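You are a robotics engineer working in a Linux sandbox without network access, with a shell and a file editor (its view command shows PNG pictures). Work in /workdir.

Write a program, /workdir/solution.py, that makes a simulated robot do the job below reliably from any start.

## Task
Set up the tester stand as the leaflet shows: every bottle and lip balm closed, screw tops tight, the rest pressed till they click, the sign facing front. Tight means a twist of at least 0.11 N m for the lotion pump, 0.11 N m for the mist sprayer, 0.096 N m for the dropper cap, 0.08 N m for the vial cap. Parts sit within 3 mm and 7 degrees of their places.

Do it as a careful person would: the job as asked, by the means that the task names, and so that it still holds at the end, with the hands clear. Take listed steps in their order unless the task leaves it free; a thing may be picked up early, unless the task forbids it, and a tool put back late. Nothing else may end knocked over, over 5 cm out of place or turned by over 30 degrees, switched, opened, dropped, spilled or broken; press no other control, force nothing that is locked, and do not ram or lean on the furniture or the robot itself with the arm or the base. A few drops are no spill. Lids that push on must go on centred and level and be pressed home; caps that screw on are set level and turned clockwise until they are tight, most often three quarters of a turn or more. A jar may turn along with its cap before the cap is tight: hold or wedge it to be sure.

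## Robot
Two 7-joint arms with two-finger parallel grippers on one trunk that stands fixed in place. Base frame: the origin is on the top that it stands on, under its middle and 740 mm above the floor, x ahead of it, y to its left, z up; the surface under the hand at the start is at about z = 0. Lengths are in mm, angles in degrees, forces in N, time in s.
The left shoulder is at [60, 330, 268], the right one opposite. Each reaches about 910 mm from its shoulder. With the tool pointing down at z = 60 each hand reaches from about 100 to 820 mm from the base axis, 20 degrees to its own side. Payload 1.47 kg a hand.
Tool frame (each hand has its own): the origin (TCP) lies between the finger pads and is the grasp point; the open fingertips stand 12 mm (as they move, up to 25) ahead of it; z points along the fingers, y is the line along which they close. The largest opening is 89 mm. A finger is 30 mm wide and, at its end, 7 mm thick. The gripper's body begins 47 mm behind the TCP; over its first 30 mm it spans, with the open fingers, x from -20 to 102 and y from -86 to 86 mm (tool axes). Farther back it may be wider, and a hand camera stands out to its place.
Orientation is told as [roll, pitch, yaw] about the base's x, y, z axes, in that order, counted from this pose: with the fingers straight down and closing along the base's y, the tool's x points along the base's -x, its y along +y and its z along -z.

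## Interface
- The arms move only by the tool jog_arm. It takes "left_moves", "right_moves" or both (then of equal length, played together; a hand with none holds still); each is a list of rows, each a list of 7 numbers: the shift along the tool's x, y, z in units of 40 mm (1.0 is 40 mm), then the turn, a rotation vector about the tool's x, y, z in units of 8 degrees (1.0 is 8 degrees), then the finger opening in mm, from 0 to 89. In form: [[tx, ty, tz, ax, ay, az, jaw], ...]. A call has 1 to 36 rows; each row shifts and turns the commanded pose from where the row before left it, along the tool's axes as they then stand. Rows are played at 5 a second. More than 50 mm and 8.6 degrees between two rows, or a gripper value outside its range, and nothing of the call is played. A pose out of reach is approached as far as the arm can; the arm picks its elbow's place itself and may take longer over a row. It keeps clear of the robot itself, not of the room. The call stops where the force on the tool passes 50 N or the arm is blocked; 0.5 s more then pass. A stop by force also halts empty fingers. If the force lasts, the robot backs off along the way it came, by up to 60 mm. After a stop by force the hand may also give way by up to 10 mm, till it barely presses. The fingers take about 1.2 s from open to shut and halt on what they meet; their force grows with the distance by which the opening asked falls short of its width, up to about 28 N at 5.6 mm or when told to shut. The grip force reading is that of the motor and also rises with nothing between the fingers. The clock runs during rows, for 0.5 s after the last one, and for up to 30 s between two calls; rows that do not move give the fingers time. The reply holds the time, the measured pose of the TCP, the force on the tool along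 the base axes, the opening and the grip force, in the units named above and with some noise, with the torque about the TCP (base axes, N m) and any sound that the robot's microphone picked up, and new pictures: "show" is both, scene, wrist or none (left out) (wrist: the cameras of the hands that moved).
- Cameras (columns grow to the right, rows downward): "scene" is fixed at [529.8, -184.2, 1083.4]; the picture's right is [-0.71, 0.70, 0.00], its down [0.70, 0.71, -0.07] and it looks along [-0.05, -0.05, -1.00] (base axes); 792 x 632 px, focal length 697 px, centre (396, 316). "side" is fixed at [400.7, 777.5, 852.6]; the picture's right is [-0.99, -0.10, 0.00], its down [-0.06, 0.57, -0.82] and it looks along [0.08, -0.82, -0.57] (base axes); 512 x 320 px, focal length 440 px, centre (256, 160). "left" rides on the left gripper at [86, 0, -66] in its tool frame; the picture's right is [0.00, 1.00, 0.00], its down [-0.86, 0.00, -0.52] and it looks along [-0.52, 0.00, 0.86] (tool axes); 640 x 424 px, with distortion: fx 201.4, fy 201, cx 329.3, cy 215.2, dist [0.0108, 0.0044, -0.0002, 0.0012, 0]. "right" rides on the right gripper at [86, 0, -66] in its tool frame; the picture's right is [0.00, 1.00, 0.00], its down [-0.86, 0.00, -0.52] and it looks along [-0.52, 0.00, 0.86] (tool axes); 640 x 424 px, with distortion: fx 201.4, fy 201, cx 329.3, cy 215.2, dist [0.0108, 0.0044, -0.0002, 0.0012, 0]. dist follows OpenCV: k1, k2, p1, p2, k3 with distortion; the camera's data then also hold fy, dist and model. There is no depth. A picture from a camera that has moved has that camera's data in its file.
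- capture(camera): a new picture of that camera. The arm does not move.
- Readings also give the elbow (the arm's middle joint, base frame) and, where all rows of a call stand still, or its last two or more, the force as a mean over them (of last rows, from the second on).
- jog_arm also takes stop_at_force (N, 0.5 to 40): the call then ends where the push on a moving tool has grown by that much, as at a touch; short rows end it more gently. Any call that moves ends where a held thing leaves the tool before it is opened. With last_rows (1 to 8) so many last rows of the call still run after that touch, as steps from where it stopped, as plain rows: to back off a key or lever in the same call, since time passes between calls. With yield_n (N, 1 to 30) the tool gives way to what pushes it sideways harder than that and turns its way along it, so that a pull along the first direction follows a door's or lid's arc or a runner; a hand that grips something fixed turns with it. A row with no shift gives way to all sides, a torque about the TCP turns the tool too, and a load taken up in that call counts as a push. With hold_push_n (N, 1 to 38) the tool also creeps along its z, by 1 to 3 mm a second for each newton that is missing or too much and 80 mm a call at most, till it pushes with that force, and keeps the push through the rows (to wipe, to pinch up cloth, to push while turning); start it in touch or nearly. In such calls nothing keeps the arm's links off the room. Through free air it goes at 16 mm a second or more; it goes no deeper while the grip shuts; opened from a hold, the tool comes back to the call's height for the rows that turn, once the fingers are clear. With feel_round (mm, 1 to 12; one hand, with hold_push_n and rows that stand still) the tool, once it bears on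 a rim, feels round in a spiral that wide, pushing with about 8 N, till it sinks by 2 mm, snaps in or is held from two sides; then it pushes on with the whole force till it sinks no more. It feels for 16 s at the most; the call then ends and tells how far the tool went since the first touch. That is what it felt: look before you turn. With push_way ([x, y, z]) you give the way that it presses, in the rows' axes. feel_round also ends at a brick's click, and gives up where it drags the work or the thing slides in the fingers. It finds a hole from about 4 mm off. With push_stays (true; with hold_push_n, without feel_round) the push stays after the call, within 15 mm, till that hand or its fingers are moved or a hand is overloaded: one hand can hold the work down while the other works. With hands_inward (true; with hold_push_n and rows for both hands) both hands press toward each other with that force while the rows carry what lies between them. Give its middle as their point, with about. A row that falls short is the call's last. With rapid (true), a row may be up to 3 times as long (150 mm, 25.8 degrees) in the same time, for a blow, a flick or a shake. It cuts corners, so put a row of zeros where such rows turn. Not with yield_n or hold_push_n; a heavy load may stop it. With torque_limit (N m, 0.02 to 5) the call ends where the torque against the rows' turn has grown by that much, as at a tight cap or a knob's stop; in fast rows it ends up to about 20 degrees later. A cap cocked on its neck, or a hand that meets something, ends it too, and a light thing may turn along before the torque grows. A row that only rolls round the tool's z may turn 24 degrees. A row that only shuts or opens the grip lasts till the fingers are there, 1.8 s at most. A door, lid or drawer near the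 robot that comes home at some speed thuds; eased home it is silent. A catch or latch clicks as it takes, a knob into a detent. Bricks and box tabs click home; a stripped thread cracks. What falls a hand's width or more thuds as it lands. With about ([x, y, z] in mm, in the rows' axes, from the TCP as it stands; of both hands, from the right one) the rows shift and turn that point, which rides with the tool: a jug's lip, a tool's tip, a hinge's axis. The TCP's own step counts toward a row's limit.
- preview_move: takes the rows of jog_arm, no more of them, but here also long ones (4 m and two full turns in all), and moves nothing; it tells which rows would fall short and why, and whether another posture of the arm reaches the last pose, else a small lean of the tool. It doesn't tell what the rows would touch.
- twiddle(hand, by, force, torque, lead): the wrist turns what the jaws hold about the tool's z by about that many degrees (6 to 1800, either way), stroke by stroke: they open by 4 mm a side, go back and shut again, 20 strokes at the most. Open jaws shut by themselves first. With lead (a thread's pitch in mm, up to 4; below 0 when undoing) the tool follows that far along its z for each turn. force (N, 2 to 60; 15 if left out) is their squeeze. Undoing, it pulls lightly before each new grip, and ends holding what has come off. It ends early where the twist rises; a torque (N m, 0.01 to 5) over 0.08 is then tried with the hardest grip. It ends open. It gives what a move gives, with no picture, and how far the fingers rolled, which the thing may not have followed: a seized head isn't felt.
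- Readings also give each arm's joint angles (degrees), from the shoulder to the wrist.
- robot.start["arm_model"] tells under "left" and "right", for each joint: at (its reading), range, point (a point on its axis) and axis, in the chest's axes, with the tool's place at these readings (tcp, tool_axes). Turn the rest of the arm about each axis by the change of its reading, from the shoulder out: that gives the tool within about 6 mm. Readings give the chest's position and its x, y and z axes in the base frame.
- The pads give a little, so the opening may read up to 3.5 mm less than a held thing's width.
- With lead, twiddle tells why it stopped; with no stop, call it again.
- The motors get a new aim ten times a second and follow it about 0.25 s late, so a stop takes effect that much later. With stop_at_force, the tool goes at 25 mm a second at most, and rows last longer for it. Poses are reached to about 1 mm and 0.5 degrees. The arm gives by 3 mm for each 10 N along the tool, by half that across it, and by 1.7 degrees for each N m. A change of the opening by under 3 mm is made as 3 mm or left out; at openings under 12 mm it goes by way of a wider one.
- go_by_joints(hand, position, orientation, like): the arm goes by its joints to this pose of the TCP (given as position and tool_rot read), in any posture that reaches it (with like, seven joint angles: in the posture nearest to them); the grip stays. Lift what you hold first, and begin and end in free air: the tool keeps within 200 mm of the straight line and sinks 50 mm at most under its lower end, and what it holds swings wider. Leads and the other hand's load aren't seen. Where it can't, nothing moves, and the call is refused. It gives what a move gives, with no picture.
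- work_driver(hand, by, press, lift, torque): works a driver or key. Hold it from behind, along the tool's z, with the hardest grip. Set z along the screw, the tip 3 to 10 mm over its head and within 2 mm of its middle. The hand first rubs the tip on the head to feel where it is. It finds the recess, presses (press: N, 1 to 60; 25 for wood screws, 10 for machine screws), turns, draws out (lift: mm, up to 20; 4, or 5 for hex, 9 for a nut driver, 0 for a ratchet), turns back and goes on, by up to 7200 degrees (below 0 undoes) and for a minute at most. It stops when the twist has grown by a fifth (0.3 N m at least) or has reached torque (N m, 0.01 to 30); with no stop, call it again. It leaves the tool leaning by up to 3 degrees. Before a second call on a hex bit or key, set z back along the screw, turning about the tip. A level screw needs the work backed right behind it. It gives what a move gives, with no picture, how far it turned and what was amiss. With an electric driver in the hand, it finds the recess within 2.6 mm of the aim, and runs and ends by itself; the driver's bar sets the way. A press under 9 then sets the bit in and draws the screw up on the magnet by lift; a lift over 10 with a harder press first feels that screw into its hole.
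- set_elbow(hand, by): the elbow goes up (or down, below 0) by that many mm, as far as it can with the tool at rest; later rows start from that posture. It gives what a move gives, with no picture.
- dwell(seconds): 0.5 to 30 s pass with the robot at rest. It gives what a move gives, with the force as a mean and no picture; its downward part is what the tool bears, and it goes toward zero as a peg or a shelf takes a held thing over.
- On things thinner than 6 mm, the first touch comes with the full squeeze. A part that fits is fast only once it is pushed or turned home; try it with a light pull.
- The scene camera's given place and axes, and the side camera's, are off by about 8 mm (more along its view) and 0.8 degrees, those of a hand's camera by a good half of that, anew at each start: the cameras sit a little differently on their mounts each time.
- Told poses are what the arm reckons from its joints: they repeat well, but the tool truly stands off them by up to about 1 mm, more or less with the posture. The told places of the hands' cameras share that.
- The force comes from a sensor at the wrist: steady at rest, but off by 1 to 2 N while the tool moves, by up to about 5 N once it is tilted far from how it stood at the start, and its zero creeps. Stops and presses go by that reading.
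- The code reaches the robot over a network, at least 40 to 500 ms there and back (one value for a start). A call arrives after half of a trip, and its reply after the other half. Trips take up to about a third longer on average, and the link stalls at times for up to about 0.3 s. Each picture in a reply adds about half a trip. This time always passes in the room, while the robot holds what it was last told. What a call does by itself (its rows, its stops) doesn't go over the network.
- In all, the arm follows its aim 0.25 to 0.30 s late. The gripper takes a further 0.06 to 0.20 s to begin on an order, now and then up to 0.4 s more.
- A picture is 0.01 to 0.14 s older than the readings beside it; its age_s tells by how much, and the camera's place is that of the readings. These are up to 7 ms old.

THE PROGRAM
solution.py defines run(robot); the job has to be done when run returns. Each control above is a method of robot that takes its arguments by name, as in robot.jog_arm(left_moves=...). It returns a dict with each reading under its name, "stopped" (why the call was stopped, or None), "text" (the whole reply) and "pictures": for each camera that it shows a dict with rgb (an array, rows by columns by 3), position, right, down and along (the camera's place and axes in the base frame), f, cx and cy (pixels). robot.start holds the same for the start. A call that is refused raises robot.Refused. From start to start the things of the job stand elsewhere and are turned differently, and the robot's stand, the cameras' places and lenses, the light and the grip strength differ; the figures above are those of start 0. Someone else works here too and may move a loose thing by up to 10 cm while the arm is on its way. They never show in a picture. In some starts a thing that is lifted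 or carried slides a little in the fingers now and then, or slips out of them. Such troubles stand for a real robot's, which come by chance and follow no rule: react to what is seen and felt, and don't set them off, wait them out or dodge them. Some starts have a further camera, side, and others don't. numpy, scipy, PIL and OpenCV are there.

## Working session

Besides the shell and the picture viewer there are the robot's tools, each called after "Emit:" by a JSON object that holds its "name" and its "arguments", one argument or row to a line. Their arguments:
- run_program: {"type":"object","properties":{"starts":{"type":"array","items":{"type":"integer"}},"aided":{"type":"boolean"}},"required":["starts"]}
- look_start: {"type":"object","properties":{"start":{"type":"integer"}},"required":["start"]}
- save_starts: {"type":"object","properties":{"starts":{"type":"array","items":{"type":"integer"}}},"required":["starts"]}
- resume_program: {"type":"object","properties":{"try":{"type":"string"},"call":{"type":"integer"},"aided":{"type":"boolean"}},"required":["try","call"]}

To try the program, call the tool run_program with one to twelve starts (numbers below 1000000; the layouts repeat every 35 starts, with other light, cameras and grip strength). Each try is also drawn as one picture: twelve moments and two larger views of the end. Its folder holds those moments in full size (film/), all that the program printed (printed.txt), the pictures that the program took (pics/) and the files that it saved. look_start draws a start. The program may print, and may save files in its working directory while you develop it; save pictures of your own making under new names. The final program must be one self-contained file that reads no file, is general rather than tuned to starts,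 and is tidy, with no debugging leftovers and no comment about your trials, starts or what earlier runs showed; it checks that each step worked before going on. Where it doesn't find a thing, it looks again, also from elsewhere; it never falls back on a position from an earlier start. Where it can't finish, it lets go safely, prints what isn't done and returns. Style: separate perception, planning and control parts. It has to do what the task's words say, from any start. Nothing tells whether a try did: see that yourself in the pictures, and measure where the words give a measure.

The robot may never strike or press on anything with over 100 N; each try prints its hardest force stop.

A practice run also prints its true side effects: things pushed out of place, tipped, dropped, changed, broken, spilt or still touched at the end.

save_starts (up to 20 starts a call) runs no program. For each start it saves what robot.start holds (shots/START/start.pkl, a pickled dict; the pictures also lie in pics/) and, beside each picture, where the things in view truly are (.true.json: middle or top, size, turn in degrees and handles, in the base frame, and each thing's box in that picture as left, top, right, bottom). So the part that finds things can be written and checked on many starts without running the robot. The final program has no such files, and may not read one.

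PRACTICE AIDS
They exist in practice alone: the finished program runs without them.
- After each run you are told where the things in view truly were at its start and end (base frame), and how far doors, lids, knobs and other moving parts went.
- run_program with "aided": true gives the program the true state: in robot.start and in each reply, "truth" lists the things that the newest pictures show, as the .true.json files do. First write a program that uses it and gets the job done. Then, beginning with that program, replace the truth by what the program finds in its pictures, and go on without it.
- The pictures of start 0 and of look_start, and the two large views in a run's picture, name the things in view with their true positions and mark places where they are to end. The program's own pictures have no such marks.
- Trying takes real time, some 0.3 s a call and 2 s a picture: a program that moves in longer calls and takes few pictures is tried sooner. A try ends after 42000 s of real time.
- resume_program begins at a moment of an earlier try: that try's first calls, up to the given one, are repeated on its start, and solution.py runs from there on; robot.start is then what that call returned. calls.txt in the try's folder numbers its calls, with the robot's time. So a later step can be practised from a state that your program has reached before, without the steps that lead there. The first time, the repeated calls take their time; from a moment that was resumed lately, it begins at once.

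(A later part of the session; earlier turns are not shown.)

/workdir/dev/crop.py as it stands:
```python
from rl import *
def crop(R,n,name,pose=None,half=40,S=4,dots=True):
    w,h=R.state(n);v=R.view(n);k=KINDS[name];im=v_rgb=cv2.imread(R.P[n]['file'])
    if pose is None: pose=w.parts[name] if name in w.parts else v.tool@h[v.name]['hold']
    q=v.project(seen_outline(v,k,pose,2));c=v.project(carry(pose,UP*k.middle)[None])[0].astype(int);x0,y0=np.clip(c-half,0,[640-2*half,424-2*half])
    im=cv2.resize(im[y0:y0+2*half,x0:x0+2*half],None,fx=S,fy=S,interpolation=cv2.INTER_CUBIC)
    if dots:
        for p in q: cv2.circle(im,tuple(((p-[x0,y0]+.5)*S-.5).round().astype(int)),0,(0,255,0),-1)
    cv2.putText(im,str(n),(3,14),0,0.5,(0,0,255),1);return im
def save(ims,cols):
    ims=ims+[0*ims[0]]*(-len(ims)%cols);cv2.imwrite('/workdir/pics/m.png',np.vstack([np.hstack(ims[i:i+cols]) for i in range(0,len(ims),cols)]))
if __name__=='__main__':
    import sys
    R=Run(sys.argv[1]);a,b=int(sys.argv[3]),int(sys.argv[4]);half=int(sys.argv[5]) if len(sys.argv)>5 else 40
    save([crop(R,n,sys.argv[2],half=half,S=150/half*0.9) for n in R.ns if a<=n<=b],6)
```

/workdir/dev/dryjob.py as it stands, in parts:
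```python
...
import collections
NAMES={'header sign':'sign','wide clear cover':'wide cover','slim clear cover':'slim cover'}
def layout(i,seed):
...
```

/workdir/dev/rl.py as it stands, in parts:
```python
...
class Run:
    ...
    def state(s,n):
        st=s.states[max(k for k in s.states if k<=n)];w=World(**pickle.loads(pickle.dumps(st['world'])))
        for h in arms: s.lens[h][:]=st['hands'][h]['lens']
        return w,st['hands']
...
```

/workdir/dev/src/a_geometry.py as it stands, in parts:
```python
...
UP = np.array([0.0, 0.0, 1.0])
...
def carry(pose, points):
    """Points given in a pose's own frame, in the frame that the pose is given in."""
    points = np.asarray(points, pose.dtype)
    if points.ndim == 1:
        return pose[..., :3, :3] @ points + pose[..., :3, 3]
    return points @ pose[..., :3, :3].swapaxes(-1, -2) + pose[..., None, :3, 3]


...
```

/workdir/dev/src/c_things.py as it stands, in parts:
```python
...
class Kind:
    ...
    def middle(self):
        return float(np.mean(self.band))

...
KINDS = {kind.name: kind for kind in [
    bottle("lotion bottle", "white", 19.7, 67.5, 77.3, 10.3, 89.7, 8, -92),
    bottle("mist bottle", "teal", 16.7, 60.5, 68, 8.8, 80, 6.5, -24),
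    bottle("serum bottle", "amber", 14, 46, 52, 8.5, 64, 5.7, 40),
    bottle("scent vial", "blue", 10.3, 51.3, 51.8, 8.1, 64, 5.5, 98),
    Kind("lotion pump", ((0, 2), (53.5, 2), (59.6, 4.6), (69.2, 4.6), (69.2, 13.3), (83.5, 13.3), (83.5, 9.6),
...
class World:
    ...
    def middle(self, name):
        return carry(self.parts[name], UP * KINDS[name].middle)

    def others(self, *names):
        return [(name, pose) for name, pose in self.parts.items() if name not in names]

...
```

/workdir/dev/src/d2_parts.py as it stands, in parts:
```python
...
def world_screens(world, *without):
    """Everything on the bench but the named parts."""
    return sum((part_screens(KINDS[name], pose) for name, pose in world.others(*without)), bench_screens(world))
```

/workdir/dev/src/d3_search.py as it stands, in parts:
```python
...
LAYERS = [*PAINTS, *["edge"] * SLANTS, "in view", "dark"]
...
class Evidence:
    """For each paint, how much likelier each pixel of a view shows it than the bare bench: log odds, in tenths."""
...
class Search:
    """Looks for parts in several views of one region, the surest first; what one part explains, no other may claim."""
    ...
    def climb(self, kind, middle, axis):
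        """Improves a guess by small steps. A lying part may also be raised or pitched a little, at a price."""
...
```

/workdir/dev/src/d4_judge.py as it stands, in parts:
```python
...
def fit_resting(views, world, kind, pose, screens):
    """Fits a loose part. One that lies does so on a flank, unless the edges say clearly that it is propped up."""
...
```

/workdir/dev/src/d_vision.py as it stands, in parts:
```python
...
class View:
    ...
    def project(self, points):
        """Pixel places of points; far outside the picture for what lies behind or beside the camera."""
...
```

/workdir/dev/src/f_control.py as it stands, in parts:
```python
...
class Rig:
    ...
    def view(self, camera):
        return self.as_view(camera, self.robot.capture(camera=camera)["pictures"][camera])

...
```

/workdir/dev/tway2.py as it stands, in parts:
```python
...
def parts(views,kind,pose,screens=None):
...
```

```bash
cd /workdir/dev; cat src/d3_search.py
```

```text
from d2_parts import *
# ======================================================================================================================
# PERCEPTION: finding parts by their colours
# ======================================================================================================================

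# Brightness and its spread; red and blue; their spread along and across that hue. See shades().
PAINTS = {"white": (0.2, 0.26, 0.05, -0.02, 0.024, 0.016), "clear": (0.16, 0.13, 0.005, -0.003, 0.022, 0.015),
          "silver": (-0.05, 0.34, 0.05, -0.005, 0.05, 0.035), "black": (-0.95, 0.3, 0.045, 0.01, 0.04, 0.035),
          "gold": (-0.2, 0.36, 0.24, -0.41, 0.14, 0.04), "amber": (-0.8, 0.28, 0.42, -0.22, 0.17, 0.08),
          "teal": (-0.33, 0.26, -0.48, 0.03, 0.13, 0.03), "blue": (-0.88, 0.28, -0.11, 0.45, 0.14, 0.045),
          "pink": (-0.38, 0.24, 0.48, -0.05, 0.09, 0.035), "yellow": (-0.12, 0.22, 0.19, -0.72, 0.18, 0.04),
          "green": (-0.16, 0.22, -0.15, -0.54, 0.13, 0.04), "purple": (-0.54, 0.3, 0.29, 0.39, 0.12, 0.045)}
SLANTS = 6                                       # directions of edges that are told apart
LAYERS = [*PAINTS, *["edge"] * SLANTS, "in view", "dark"]
EDGE = LAYERS.index("edge")
INSIDE, AROUND = 80, 36
GREYS = ("white", "clear", "silver")
SEE_THROUGH = {"clear": 0.12, "silver": 0.1, "amber": 0.6}           # the share of the ground's hue that a paint takes on
# The same for the mat, the bench and the robot's mat.
GROUNDS = np.float32([(0.0, 0.035, 0.002, 0.0, 0.012, 0.012), (0.0, 0.05, 0.24, -0.31, 0.04, 0.02),
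                      (-0.39, 0.05, 0.01, 0.03, 0.018, 0.018)])


def bell(values, middle, spread):
    return np.exp(-0.5 * np.minimum(((values - middle) / spread) ** 2, 60)) / (2.507 * spread)


def hue_density(colours, red, blue, lengthwise, across):
    c, s = unit([red, blue]).tolist()
    return (bell(colours[1] * c + colours[2] * s, red * c + blue * s, lengthwise)
            * bell(colours[2] * c - colours[1] * s, 0.0, across))


def edge_frame(slant):
    """For a small square of pixels, their distances along and across an edge in one of the SLANTS directions."""
    return np.tensordot(turn(2, -180 * slant / SLANTS)[:2, :2], np.indices((17, 17))[::-1] - 8, 1)


def edge_filter(slant):
    """Gives the height of a sharp step in that direction, and nothing for an even slope."""
    lengthwise, across = edge_frame(slant)
    narrow, wide = (across * bell(across, 0, width) * bell(lengthwise, 0, 2.0) for width in (1.0, 2.8))
    kernel = narrow / np.sum(narrow * across) - wide / np.sum(wide * across)
    return np.float32(kernel / np.sum(kernel * np.clip(across / 2.5, -0.5, 0.5)))


def backdrop(view, world):
    """What each pixel would show without the parts.

    Returns how far (mm) it lies outside each of the GROUNDS; whether it shows something greyish, a post or the floor
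    just past the bench's edge; and whether anything else.
    """
    rows, columns = view.rgb.shape[:2]
    rays = view.rays(np.stack(np.meshgrid(np.arange(0.5, columns, 2), np.arange(0.5, rows, 2)), -1)).reshape(-1, 3)
    on_mat, on_bench = (view.eye + rays * ((view.eye[2] - z) / np.maximum(-rays[:, 2], 0.1))[:, None]
                        for z in world.stand[2, 3] + np.array([MAT_TOP, 0]))
    local = np.linalg.inv(world.stand)
    off_mat = outside(carry(local, on_mat), MAT)
    off_robot_mat, off_bench, off_border = (outside(on_bench @ world.stand[:3, :3], area) for area in (
        ROBOT_MAT, BENCH, np.subtract(BENCH, (50, 0, 50, 0))))
    covered = ((view.screens + bench_screens(world, 1.5, posts=False)).hide(view.eye, on_mat)
               | (outside(carry(local, on_mat), MAT_PRINT) < 0) | (off_border > -8))
    layers = (off_mat, -np.minimum(off_mat, off_robot_mat), off_robot_mat,
              post_screens(world, 1.0).hide(view.eye, on_mat) | (off_bench > -8), covered)
    layers = np.stack([cv2.resize(np.float32(a).reshape(rows // 2, -1), (columns, rows)) for a in layers])
    return layers[:3], layers[3] > 0.2, layers[4] > 0.2


def shades(view, ground, bare):
    """Each pixel's colour as (brightness, red, blue) in logarithms, and that of the ground around it.

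    Brightness counts from that of the mat in the same light, and red and blue from the mat's grey, so that neither
    shadows nor the camera's colour cast matter. ground tells which of the GROUNDS lies behind a pixel, and bare whether
    nothing known covers it.
    """
    red, green, blue = np.log(cv2.GaussianBlur(view.rgb, (3, 3), 0.7).astype(np.float32) + 12).transpose(2, 0, 1)
    own, plain = np.stack([green, red - green, blue - green]), GROUNDS[:, [0, 2, 3]][ground].transpose(2, 0, 1)
    sampled = bare & (ground == 0) if np.sum(bare & (ground == 0)) > 2000 else bare
    own[1:] -= np.median((own - plain)[1:, sampled], axis=1)[:, None, None]
    light = (own - plain).transpose(1, 2, 0)
    usable = np.float32(bare & (np.hypot(light[..., 1], light[..., 2]) < 0.04 + 0.06 * (ground > 0)))[..., None]
    window = int(np.clip(30 * view.focal[0] / view.eye[2], 10, 50)) * 2 + 1
    spread = cv2.blur(cv2.blur(np.dstack([light * usable, usable]), (window, window)), (window, window))
    filled = np.where(usable, light, spread[..., :3] / (spread[..., 3:] + 1e-4))
    offset, scale = np.float32([3.2, -0.25, -0.25]), np.float32([100, 500, 500])
    light = cv2.medianBlur(((filled - offset) * scale + 0.5).clip(0, 255).astype(np.uint8), window) / scale + offset
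    own[0] -= light[..., 0]
    return own, light[..., 1:].transpose(2, 0, 1)


@lru_cache(maxsize=None)
def sprite(kind, standing):
    """What a part shows from directions 0, 10 ... 180 degrees off its axis, the eye being on the side of its x.

    Returns, for each direction, points counted from its middle, their layers of evidence and the area shown. The points
    are INSIDE ones on its face, then AROUND ones on its outline and as many just beyond it. Of a clear cover that stands
    on end only the closed end catches the light.
    """
    skin = kind.skin(0.6)
    if kind.clear and standing:
        skin = skin[skin[:, 2] > kind.height - 0.1]
    levels, names = zip(*kind.paints)
    paint = np.array([LAYERS.index(name) for name in names])[np.searchsorted(levels, skin[:, 2] - 1e-6)]
    if names == ("silver",):
        paint[(skin[:, 2] == kind.mouth[0]) & (np.hypot(*skin[:, :2].T) < kind.mouth[1])] = LAYERS.index("black")
    points, layers, areas = [], [], []
    for slant in range(0, 181, 10):
        local = (skin - UP * kind.middle) @ turn(1, slant)
        order = np.argsort(-local[:, 2])
        shown = order[np.unique(np.round(local[order, :2]) @ [1000, 1], return_index=True)[1]]
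        shape = np.zeros((200, 200), np.uint8)
        shape[tuple(np.round(local[shown, 1::-1] + 100).astype(int).T)] = 1
        chosen = [evenly(shown, INSIDE)]
        flat = [local[chosen[0], :2]]
        for size in (1, 7):
            grown = cv2.dilate(shape, cv2.getStructuringElement(cv2.MORPH_ELLIPSE, (size, size)))
            contours, _ = cv2.findContours(grown, cv2.RETR_EXTERNAL, cv2.CHAIN_APPROX_NONE)
            flat.append(evenly(np.vstack(contours)[:, 0], AROUND) - 100.0)
            chosen.append(shown[np.linalg.norm(flat[-1][:, None] - local[shown, :2], axis=2).argmin(1)])
        points.append(np.c_[np.vstack(flat), local[np.concatenate(chosen), 2]] @ turn(1, slant).T)
        layers.append(np.r_[paint[chosen[0]], [EDGE] * AROUND, paint[chosen[2]]])
        areas.append(len(shown))
    return np.float32(points), np.array(layers), np.float32(areas)


def evenly(items, count):
    return items[((np.arange(count) + 0.5) * len(items) / count).astype(int)]


class Evidence:
    """For each paint, how much likelier each pixel of a view shows it than the bare bench: log odds, in tenths."""

    def __init__(self, view, world):
        self.view = view
        off_grounds, greyish, covered = backdrop(view, world)
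        ground = off_grounds.argmin(0)
        own, tint = shades(view, ground, ~covered & ~greyish)
        hues, bare = own - np.concatenate([0 * tint[:1], tint]), 1.0
        for off, (level, spread, *hue) in zip(off_grounds, GROUNDS.tolist()):
            shaded = bell(own[0], level - 0.15, 0.2) * (own[0] < level)
            bare += (off < 6) * (0.8 * bell(own[0], level, spread) + 0.25 * shaded) * hue_density(hues, *hue)
        self.odds = np.full((len(LAYERS), *ground.shape), 10, np.int8)
        plain = GROUNDS[:, [0, 2, 3]][ground].transpose(2, 0, 1)
        for layer, (name, paint) in zip(self.odds, PAINTS.items()):
            pure, at_edge = (bell(c[0], *paint[:2]) * hue_density(c - SEE_THROUGH.get(name, 0) * plain, *paint[2:])
                             for c in (own, own + 0.7 * (own - plain)))
            layer[:] = 10 * np.log((0.8 * pure + 0.5 * at_edge) / bare + (0.25 if name == "clear" else 0.06))
            layer[greyish] = 0 if name in GREYS else np.maximum(layer[greyish], 0)
        for slant, layer in enumerate(self.odds[EDGE:EDGE + SLANTS]):
            step = np.sqrt(sum(cv2.filter2D(channel, -1, edge_filter(slant)) ** 2 for channel in own))
            grain = [np.median(step[::4, ::4][(ground == k)[::4, ::4]]) if np.any(ground[::4, ::4] == k) else 0
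                     for k in range(len(GROUNDS))]
            crest = step / cv2.dilate(step + 1e-6, np.uint8(np.abs(edge_frame(slant)[0, 5:-5, 5:-5]) < 0.6))
            layer[:] = np.clip(20 * np.log(step / (2.4 * np.float32(grain)[ground] + 0.012) + 0.1), -15, 25)
            layer[:] = np.minimum(layer, np.clip(90 * (crest - 0.62), -5, 25))
        self.odds[EDGE:EDGE + SLANTS, cv2.dilate(np.uint8(greyish), np.ones((3, 3))) > 0] = 0
        self.odds[LAYERS.index("dark")] *= (own[0] < plain[0] - 0.18) & ~greyish
        covered[[0, -1]] = covered[:, [0, -1]] = True
        self.odds[:, covered] = 0

    def look_up(self, layers, pixels):
        _, rows, columns = self.odds.shape
        pixels = (pixels + 0.5).astype(np.int32)
        return self.odds[layers, pixels[..., 1].clip(0, rows - 1), pixels[..., 0].clip(0, columns - 1)]

    def weight(self, points):
        return np.minimum((250 / np.linalg.norm(points - self.view.eye, axis=-1)) ** 2, 2)

    def explain(self, kind, pose):
        """Takes the pixels that a part covers out of the search."""
        if kind.length:
            pieces = [box(-kind.length / 2 - 4, kind.length / 2 + 4, -7, 7, 0, kind.height + 4, 30)]
        else:
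            pieces = [np.vstack([ring(r0 + 1.5, z0 - 1.5, 12), ring(r1 + 1.5, z1 + 1.5, 12)])
                      for (z0, r0), (z1, r1) in zip(kind.profile, kind.profile[1:])]
        covered = np.zeros(self.odds.shape[1:], np.uint8)
        for piece in pieces:
            pixels = self.view.project(carry(pose, piece))
            if self.view.frames(pixels).any():
                cv2.fillConvexPoly(covered, cv2.convexHull((pixels + 0.5).astype(np.int32)), 1)
        self.odds[:, covered > 0] = 0

    def support(self, kind, middles, axes, only=""):
        """Log odds times area for parts at these middles and axes; or only their area that is "in view" or "dark"."""
        points, layers, areas = sprite(kind, bool(abs(axes[0, 2]) > 0.95))
        toward = unit(self.view.eye - middles)
        cosine = np.sum(toward * axes, -1, keepdims=True)
        row = np.round(np.degrees(np.arccos(cosine[:, 0].clip(-1, 1))) / 10).astype(int)
        side = unit(toward - cosine * axes + [1e-4, 2e-4, 0])
        frame = np.stack([side, np.cross(axes, side), axes], 1).astype(np.float32)
        pixels, layers = self.view.project(np.float32(middles[:, None]) + points[row] @ frame), layers[row]
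        rim = pixels[:, INSIDE:-AROUND]
        slants = azimuth(np.roll(rim, 1, 1) - np.roll(rim, -1, 1)) * SLANTS / 180
        layers[:, INSIDE:-AROUND] += np.round(slants).astype(int) % SLANTS
        odds = self.look_up(LAYERS.index(only) if only else layers, pixels)
        odds[:, -AROUND:] = np.maximum(odds[:, -AROUND:], 0)
        face, outline, spill = (part.mean(1) / 10 for part in np.split(odds, [INSIDE, INSIDE + AROUND], axis=1))
        colour, doubt = face - spill, np.maximum(face - spill - 2 * np.maximum(outline, 0), 0)
        mean = face if only else colour - 0.7 * doubt + 1.3 * outline
        return mean * areas[row] * self.weight(middles)


@dataclass
class Sighting:
    kind: Kind
    middle: np.ndarray
    axis: np.ndarray
    score: float
    area: float
    dark: float                                  # the part of that area that is darker than the ground

    @property
    def pose(self):
        return along(self.middle - self.axis * self.kind.middle, self.axis)

    def overlaps(self, other):
        """Whether the two would have to fill the same space."""
        cores = [carry(s.pose, [UP * z for z in steps(min(6, s.kind.middle), s.kind.height - 6, 4)]) for s in (self, other)]
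        radii = [np.interp(steps(min(6, s.kind.middle), s.kind.height - 6, 4), *np.transpose(s.kind.profile))
                 for s in (self, other)]
        return (np.linalg.norm(cores[0][:, None] - cores[1], axis=2) < 0.7 * (radii[0][:, None] + radii[1])).any()

    @property
    def worth(self):
        """Its rank among rivals: by score and cleanness, and lower for a squat part on its side, which is rare.

        Metal shows dark streaks, which clear plastic does not.
        """
        rare = self.kind.height < self.kind.width and abs(self.axis[2]) < 0.95
        streaks = (self.dark / max(self.area, 1) - 0.08) / 0.06
        likeness = {"silver": 0.5 + streaks, "clear": 0.5 - streaks}.get(self.kind.paints[-1][1], 1)
        likeness = np.clip(likeness, 0.1, 1) if len(self.kind.paints) == 1 else 1
        return self.score * abs(self.score) / max(self.area, 1) * likeness * (0.5 if rare else 1)

    @property
    def in_view(self):
        """How much of it was seen, in units of its cross-section."""
        return self.area / (np.pi * self.kind.width ** 2 / 4)

    @property
    def plausible(self):
        """Whether enough of it was seen, and that clearly enough, to believe in it."""
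        return self.in_view > 0.35 and self.score > 0.6 * self.area


class Search:
    """Looks for parts in several views of one region, the surest first; what one part explains, no other may claim."""

    CELL = 2.5

    def __init__(self, views, world, known, centre=None, radius=np.inf):
        self.world, self.evidence = world, [Evidence(view, world) for view in views]
        for name, pose in known:
            self.explain(KINDS[name], pose)
        axes, area = world.stand[:3, :3], BENCH
        if centre is not None:
            area = np.repeat(centre @ axes[:, :2], 2) + np.array([-1, 1, -1, 1]) * radius
        grid = sheet(*area, 0, self.CELL)
        self.grid = (grid @ axes.T).reshape(len(np.unique(grid[:, 1])), -1, 3).astype(np.float32)
        self.grid[..., 2] = world.ground(self.grid)

    def explain(self, kind, pose):
        for evidence in self.evidence:
            evidence.explain(kind, pose)

    def support(self, kind, middles, axes, only=""):
        middles, axes = (a.reshape(-1, 3) for a in np.broadcast_arrays(middles, axes))
        return sum(evidence.support(kind, middles, axes, only) for evidence in self.evidence)

    def sighting(self, kind, middle, axis):
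        return Sighting(kind, middle, axis, *[self.support(kind, middle, axis, only)[0] for only in ("", *LAYERS[-2:])])

    def blots(self, paint, height, size, round_top=False):
        """The few spots on the ground above which, at that height, a patch of paint of about that size shows best."""
        points = self.grid + np.float32(UP * height)

        face = outline = 0
        for evidence in self.evidence:
            pixels, weight = evidence.view.project(points), np.float32(evidence.weight(points))
            face += weight * evidence.look_up(LAYERS.index(paint), pixels)
            if round_top:
                outline += weight * np.max([evidence.look_up(EDGE + k, pixels) for k in range(SLANTS)], 0)
        total = cv2.GaussianBlur(face, (0, 0), size / 4 / self.CELL)
        if round_top:
            hoop = bell(np.hypot(*np.indices((19, 19)) - 9) * self.CELL, size / 2, 1.0)
            outline = cv2.filter2D(outline, -1, hoop / hoop.sum())
            total = np.minimum(0.5 * total, np.maximum(outline, 0)) + outline
        peaks = np.flatnonzero((total == cv2.dilate(total, np.ones((9, 9)))) & (total != 0))
        return self.grid.reshape(-1, 3)[peaks[np.argsort(-total.ravel()[peaks])[:8]]].astype(float)

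    def guesses(self, kind):
        """Rough (middle, axis) pairs, for all the ways in which the part can rest."""
        radius, tries = max(r for _, r in kind.profile), []
        headings = direction(np.arange(0.0, 360, 12))
        for (low, _), (high, paint) in zip([(0, ""), *kind.paints], kind.paints):
            size = 2 * np.interp(steps(low + 0.2, high, 2), *np.transpose(kind.profile)).max()
            if high - low > 10 and size > 9:
                slides = (kind.middle - steps(low + size / 3, max(high - size / 3, low + size / 3), 4))[:, None, None]
                tries += [(spot + UP * radius + slides * headings, headings) for spot in self.blots(paint, radius, size)]
        paint = next(name for level, name in kind.paints if level >= kind.middle)
        ends = [(kind.middle, UP)] * kind.stands + [(kind.height - kind.middle, -UP)] * (paint in GREYS[1:])
        for height, axis in ends:
            showing, span = kind.height * (1 + axis[2] * kind.clear) / 2, max(4, kind.height / 6)
            tries += [(spot + sheet(-span, span, -span, span, height, max(span / 4, 2)), axis)
                      for spot in self.blots(paint, showing, kind.width, kind.clear)]
        if kind.profile[0][1] < 5.5:
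            tries += [(carry(self.world.stand, (x, y, MAT_TOP + 3 + kind.middle)), UP) for x, y, *_ in POSTS[:4]]
        found = []
        for middles, axes in tries:
            middles, axes = (a.reshape(-1, 3) for a in np.broadcast_arrays(middles, axes))
            score = self.support(kind, middles, axes)
            found.append((score.max(), middles[score.argmax()], axes[score.argmax()]))
        return [guess[1:] for guess in sorted(found, key=lambda guess: -guess[0])[:7] if guess[0] > 0]

    def climb(self, kind, middle, axis):
        """Improves a guess by small steps. A lying part may also be raised or pitched a little, at a price."""
        lying = abs(axis[2]) < 0.95
        x = np.r_[middle, azimuth(axis), 90 - angle_between(axis, UP)]
        level = np.r_[self.world.ground(middle) + max(r for _, r in kind.profile), 0] if lying else x[[2, 4]]
        moves = np.diag([1, 1, 0.7, 140 / kind.height, 100 / kind.height])[[0, 1, 2, 3, 4] if lying else [0, 1]]
        moves = np.vstack([0 * moves[:1], moves, -moves])
        for size in (3.0, 1.5, 0.75):
            for _ in range(6):
                tried = x + size * moves
                score = self.support(kind, tried[:, :3], direction(tried[:, 3], tried[:, 4]))
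                best = np.argmax(score - np.abs(score) * (np.abs(tried[:, [2, 4]] - level) @ [0.008, 0.002]))
                x = tried[best]
                if best == 0:
                    break
        return self.sighting(kind, x[:3], direction(x[3], x[4]))

    def sightings(self, kind):
        guesses = self.guesses(kind)
        if kind.name in self.world.parts:
            guesses.append((self.world.middle(kind.name), self.world.parts[kind.name][:3, 2]))
        found = [self.climb(kind, *guess) for guess in guesses]
        lying = [s for s in found if abs(s.axis[2]) < 0.95 and kind.height < 70]
        return found + [self.climb(kind, s.middle + s.axis * (kind.height - 2 * kind.middle), -s.axis) for s in lying]

    def find(self, names):
        """The sightings of as many of these parts as can be seen."""
        found = {}
        while len(found) < len(names):
            hopefuls = [s for name in names if name not in found for s in self.sightings(KINDS[name])
                        if s.plausible and not self.world.shut_off(s.middle)]
            sure = []
            for hopeful in share_out(hopefuls):
                now = self.sighting(hopeful.kind, hopeful.middle, hopeful.axis)
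                if now.plausible and now.score > 0.75 * hopeful.score:
                    sure.append(now)
                    self.explain(now.kind, now.pose)
            if not sure:
                break
            found.update({s.kind.name: s for s in sure})
        return found


def share_out(sightings):
    """At most one sighting for each part and each spot, chosen so that they score most together; the best first."""
    spots, names, table = [], sorted({s.kind.name for s in sightings}), {}
    for s in sorted(sightings, key=lambda s: -s.worth):
        spot = next((i for i, first in enumerate(spots) if first.overlaps(s)), len(spots))
        spots += [s] * (spot == len(spots))
        table.setdefault((names.index(s.kind.name), spot), s)
    worth = np.zeros((len(names), len(spots)))
    for place, s in table.items():
        worth[place] = s.worth
    chosen = [table[place] for place in zip(*linear_sum_assignment(worth, maximize=True)) if place in table]
    return sorted(chosen, key=lambda s: -s.worth)
```

```bash
cd /workdir/dev; cat > t29.py <<'E'
from crop import *
R=Run('034_start29')
w,h=R.state(560)
views=[R.view(n) for n in (560,562,564)]
k=KINDS['wide cover']
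print(w.middle('wide cover'),w.parts['wide cover'][:3,2],w.missing)
name='wide cover'
for vs in ([views[0]],[views[1]],[views[2]],views):
    S=Search(vs,w,w.others(*[n for n in KINDS if n not in w.seated and n!='sign']),w.middle(name),60)
    s=S.climb(k,w.middle(name),w.parts[name][:3,2]);print(s.middle.round(1),s.axis.round(2),round(s.score/s.area,2),round(s.in_view,2))
    f=fit_resting(vs,w,k,s.pose,world_screens(w,name));print('  fit',round(f.share,2),round(f.near,2),f.count,carry(f.pose,UP*k.middle).round(1))
ims=[crop(R,n,name,half=40,S=5) for n in (560,562,564)]+[crop(R,n,name,half=40,S=5,dots=False) for n in (560,562,564)]
for v in views:
    e=Evidence(v,w);c=v.project(w.middle(name)[None])[0].astype(int)
    a=e.odds[LAYERS.index('clear')][c[1]-40:c[1]+40,c[0]-40:c[0]+40]
    ims.append(cv2.resize(cv2.applyColorMap(np.clip(a.astype(int)*4+128,0,255).astype(np.uint8),cv2.COLORMAP_JET),None,fx=5,fy=5,interpolation=0))
save(ims,3)
E
python t29.py
```

```text
[ 734.5 -354.5   20.5] [-0.7  0.7  0. ] {'vial cap'}
[ 731.5 -360.5   19.5] [-0.7  0.7 -0.1] 0.71 3.56
  fit 0.67 0.77 97 [ 730.1 -359.    20.2]
[ 733.8 -354.5   20.5] [-0.7  0.7 -0.1] 0.34 3.22
  fit 0.48 0.58 95 [ 732.7 -353.5   20.2]
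[ 734.5 -357.5   17.4] [-0.7  0.7 -0.1] -0.14 3.45
  fit 0.5 0.57 100 [ 733.7 -357.8   20.2]
[ 733.8 -357.5   21.6] [-0.7  0.7  0.1] -0.12 10.55
  fit 0.45 0.63 291 [ 733.1 -357.6   20.5]
```

View /workdir/pics/m.png

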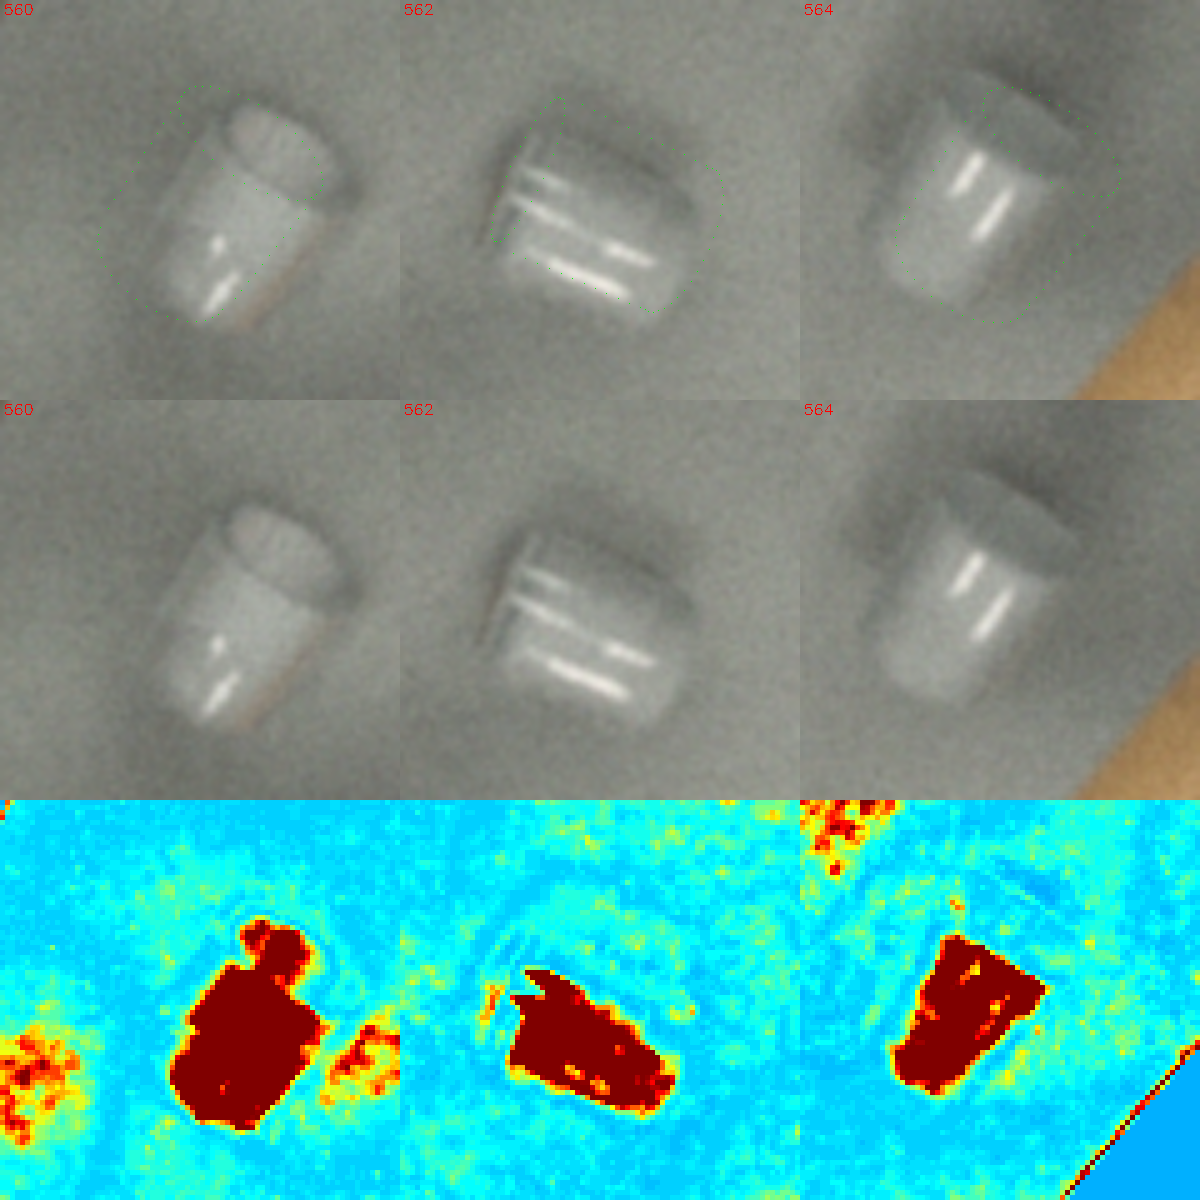

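```bash
cd /workdir/dev; python - <<'E'
from crop import *
R=Run('034_start29')
ims=[]
for n in (1269,1274,1278,1280,1282,1285,1289,1295):
    im=cv2.imread(R.P[n]['file'])[200:360,250:410]; im=cv2.resize(im,None,fx=3,fy=3,interpolation=cv2.INTER_CUBIC); cv2.putText(im,str(n),(3,24),0,0.8,(0,0,255),2); ims.append(im)
save(ims,4)
E
grep -n "^#1286" ../runs/034_start29/out.txt; cat src/f_control.py
```

```text
1496:#1286 2095s R jog3 {'hold_push_n': 7.0, 'feel_round': 3.5, 'push_way': [-0.9969173337331277, 0.004789813207410743, 0.07831275369867452]} p[423.6,-255.8,131.7] r[-6,85,115] F[-0.4,0.9,5.6] M[-0.350,-0.180,-0.100] w21.2 g28 the right tool went since the first touch: [0.9, 1.6, -0.3]
from e_planning import *
# ======================================================================================================================
# CONTROL: one hand
# ======================================================================================================================


class Hand:
    """Commands for one arm and its gripper, their latest readings, and what the fingers hold."""

    ROW_SHIFT, ROW_TURN, MOST_ROWS = 40.0, 8.0, 36
    GIVE = np.array([0.25, 0.25, 0.62])          # mm by which the arm gives for each newton
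    SPLAY = 0.35                                 # mm that a pushing tool strays outward for each mm that it gives

    def __init__(self, robot, side):
        self.robot, self.side, self.arm = robot, side, Arm(side)
        self.reading = {**robot.start, "stopped": None}
        self.jaw = min(self.width, WIDEST)
        self.lens = np.zeros(len(LENS_SPREAD))
        self.held, self.hold = None, None        # a part's kind, and its pose in the tool frame
        self.span = 0.0                          # its width between the fingers
        self.downward = None                     # the way down in the tool frame when that pose was last measured
        self.strain = np.zeros(3)                # how far the commanded pose has been pushed past the true one
        self.rise_to = None                      # the height of free air, while the hand is down among things
        self.clicks = 0

    def read(self, name):
        return np.array(self.reading[f"{self.side}_{name}"], float)

    @property
    def pose(self):
        axes = Rotation.from_euler("xyz", self.read("tool_rot"), degrees=True).as_matrix() @ tool_axes(180.0, 0.0)
        return make_pose(axes, self.read("position"))

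    @property
    def height(self):
        return self.read("position")[2]

    @property
    def joints(self):
        return self.read("joint angles")

    @property
    def force(self):
        return self.read("contact_force")

    @property
    def width(self):
        return float(self.read("grip_width"))

    @property
    def opening(self):
        return round(self.width)

    @property
    def stopped(self):
        return self.reading["stopped"]

    @property
    def load(self):
        return carry(self.hold, self.held.skin(8)) if self.held else NO_LOAD

    def grips(self, span):
        return -min(3.6, 0.6 * span) < self.width - span < 1.1 and "left the tool" not in (self.stopped or "")

    def play(self, poses, jaw=None, rest=0, **options):
        """Jogs through the poses, one row each, and then rests for some rows."""
        self.jaw = self.jaw if jaw is None else float(np.clip(jaw, 0, WIDEST))
        rows, last = [], self.pose
        for pose in poses:
            step = np.linalg.inv(last) @ pose
            swing = Rotation.from_matrix(step[:3, :3]).as_rotvec(degrees=True)
            rows.append([*(step[:3, 3] / self.ROW_SHIFT).tolist(), *(swing / self.ROW_TURN).tolist(), self.jaw])
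            last = pose
        rows += [[0.0] * 6 + [self.jaw]] * rest
        self.reading = self.robot.jog_arm(**{f"{self.side}_moves": rows}, **options)
        heard = self.reading["text"].partition("heard:")[2].partition("\n")[0]
        self.clicks += "snap" in heard or "click" in heard
        if self.stopped:
            self.strain = np.zeros(3)

    def move(self, pose, jaw=None, pace=30.0, rest=0, **options):
        """Goes straight to a pose, at most pace mm a row."""
        distance, angle = apart(self.pose, pose)
        count = min(int(max(distance / pace, angle / self.ROW_TURN)) + 1, self.MOST_ROWS - rest)
        self.play(between(self.pose, pose, count), jaw, rest, **options)

    def glide(self, pose, **options):
        """Goes straight to a pose through what should be free air."""
        self.move(pose, **options)
        if self.stopped or apart(self.pose, pose)[0] > 4:
            raise Trouble(f"the {self.side} hand did not get where it was sent ({self.stopped or 'it fell short'})")

    def feel_down(self, pose, pace=0.7, force=3.0):
        """Creeps straight down to a pose till it touches something. Returns by how much it stayed above the pose."""
        drop = self.height - pose[2, 3]
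        count = int(np.clip(drop / pace, 1, self.MOST_ROWS))
        self.play(shifted(pose, UP * np.linspace(drop, 0, count + 1)[1:, None]), stop_at_force=force)
        return self.height - pose[2, 3]

    def feel_round(self, radius):
        """Slides what it holds about on the rim that it bears on, till that sinks in or is held from two sides."""
        self.play([], rest=3, hold_push_n=7.0, feel_round=radius, push_way=(-UP @ self.pose[:3, :3]).tolist())

    def roll(self, by, lead=0.0, pace=8.0, **options):
        """Turns the tool about its own axis, following a thread with that lead. Returns how far it turned."""
        start, angles = self.pose, steps(0, by, max(pace, abs(by) / self.MOST_ROWS + 0.01))[1:]
        self.play(start @ upright(UP * lead * angles[:, None] / 360, angles), **options)
        return by / 2 + wrap(azimuth(start[:3, :3].T @ self.pose[:3, 0]) - by / 2)

    def bear_down(self, force, tare):
        """Corrects the push, so that it is straight down and of that force; tare is the force read with no push."""
        shift = (self.force - tare - UP * force) * self.GIVE
        shift += self.SPLAY * shift[2] * unit((self.pose[:3, 3] - self.arm.shoulder) * [1, 1, 0])
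        self.strain = self.strain + shift
        self.move(shifted(self.pose, shift), pace=3.0, rest=3)

    def ease_off(self):
        if self.strain.any():
            strain, self.strain = self.strain, np.zeros(3)
            self.move(shifted(self.pose, -strain), pace=10.0, rest=1)

    def set_jaw(self, opening):
        if abs(opening - self.jaw) >= 3:
            self.play([], opening, rest=1)

    def rise(self):
        """Goes straight up into free air."""
        self.ease_off()
        if self.rise_to is not None and self.rise_to > self.height + 2:
            self.move(shifted(self.pose, UP * (self.rise_to - self.height)))
        self.rise_to = None

    def swing(self, joints, span=50.0):
        """Swings the joints evenly to a posture; in shorter legs, if the robot refuses one. Tells if it got there."""
        for posture in legs(self.arm, self.joints, joints, span):
            pose = self.arm.tool(posture)
            angles = roll_pitch_yaw(pose[:3, :3] @ tool_axes(180.0, 0.0).T)
            try:
                self.reading = self.robot.go_by_joints(hand=self.side, position=pose[:3, 3].tolist(),
                                                       orientation=angles.tolist(), like=posture.tolist())
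            except self.robot.Refused:
                if span > 20:
                    return self.swing(joints, span / 1.8)
                self.arm.refused.append(posture)
                return False
            if self.stopped:
                raise Trouble(f"the {self.side} arm was stopped on its way ({self.stopped})")
        return True


# ======================================================================================================================
# CONTROL: both arms in free air
# ======================================================================================================================


class Rig:
    """The two hands and the world that they move in. One hand works while the other is parked."""

    PARKING = {"left": ((560, -380, 250), (600, -300, 300)), "right": ((-40, 130, 300), (-120, 100, 320))}

    def __init__(self, robot):
        self.robot, self.world = robot, None
        self.hands = self.left, self.right = Hand(robot, "left"), Hand(robot, "right")
        self.parked = set()

    def other(self, hand):
        return self.left if hand is self.right else self.right

    def room(self, hand, without=(), extra=(), **more):
        other = self.other(hand)
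        return Room(self.world, [*self.world.others(*without), *extra], other.arm.balls(other.joints), **more)

    def as_view(self, camera, picture):
        """A picture that was taken just now, with the parts of the robot that hide things in it."""
        screens = Screens()
        for hand in self.hands:
            screens += arm_screens(hand.arm, hand.joints, with_hand=hand.side != camera)
            if hand.held:
                screens += part_screens(hand.held, hand.pose @ hand.hold, -1.0)
        for hand in self.hands:
            if hand.side == camera:
                return View(picture, hand.lens, screens + hand_screens(hand.pose, hand.width), hand.pose, hand.width)
        return View(picture, np.zeros(len(LENS_SPREAD)), screens)

    def view(self, camera):
        return self.as_view(camera, self.robot.capture(camera=camera)["pictures"][camera])

    def travel(self, hand, joints, room=None):
        """Swings an arm to a posture, around all that is in the way."""
        hand.rise()
        self.parked.discard(hand.side)
        room = room or self.room(hand)
        for least in (0, 45, 45, 0):
            rise = way_up(hand.arm, room, hand.joints, hand.opening, hand.load, least)
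            if rise:
                hand.move(shifted(hand.pose, UP * rise))
            way = route(hand.arm, room, hand.joints, joints, hand.opening, hand.load)
            if way and all(map(hand.swing, way)):
                return
        raise Trouble(f"the {hand.side} arm finds no free way")

    def approach(self, hand, stroke):
        """Brings a hand to the top of a stroke."""
        if not hand.held:
            hand.rise()
            hand.set_jaw(stroke.opening)
        self.travel(hand, stroke.joints)
        hand.rise_to = stroke.high[2, 3]

    def park(self, hand):
        if hand.side not in self.parked:
            hand.rise()
            room = self.room(hand)
            joints = plan_rest(hand.arm, room, hand.joints, carry(self.world.stand, self.PARKING[hand.side]))
            if joints is None:
                raise Trouble(f"there is no room to park the {hand.side} arm")
            self.travel(hand, joints, room)
            self.parked.add(hand.side)
```

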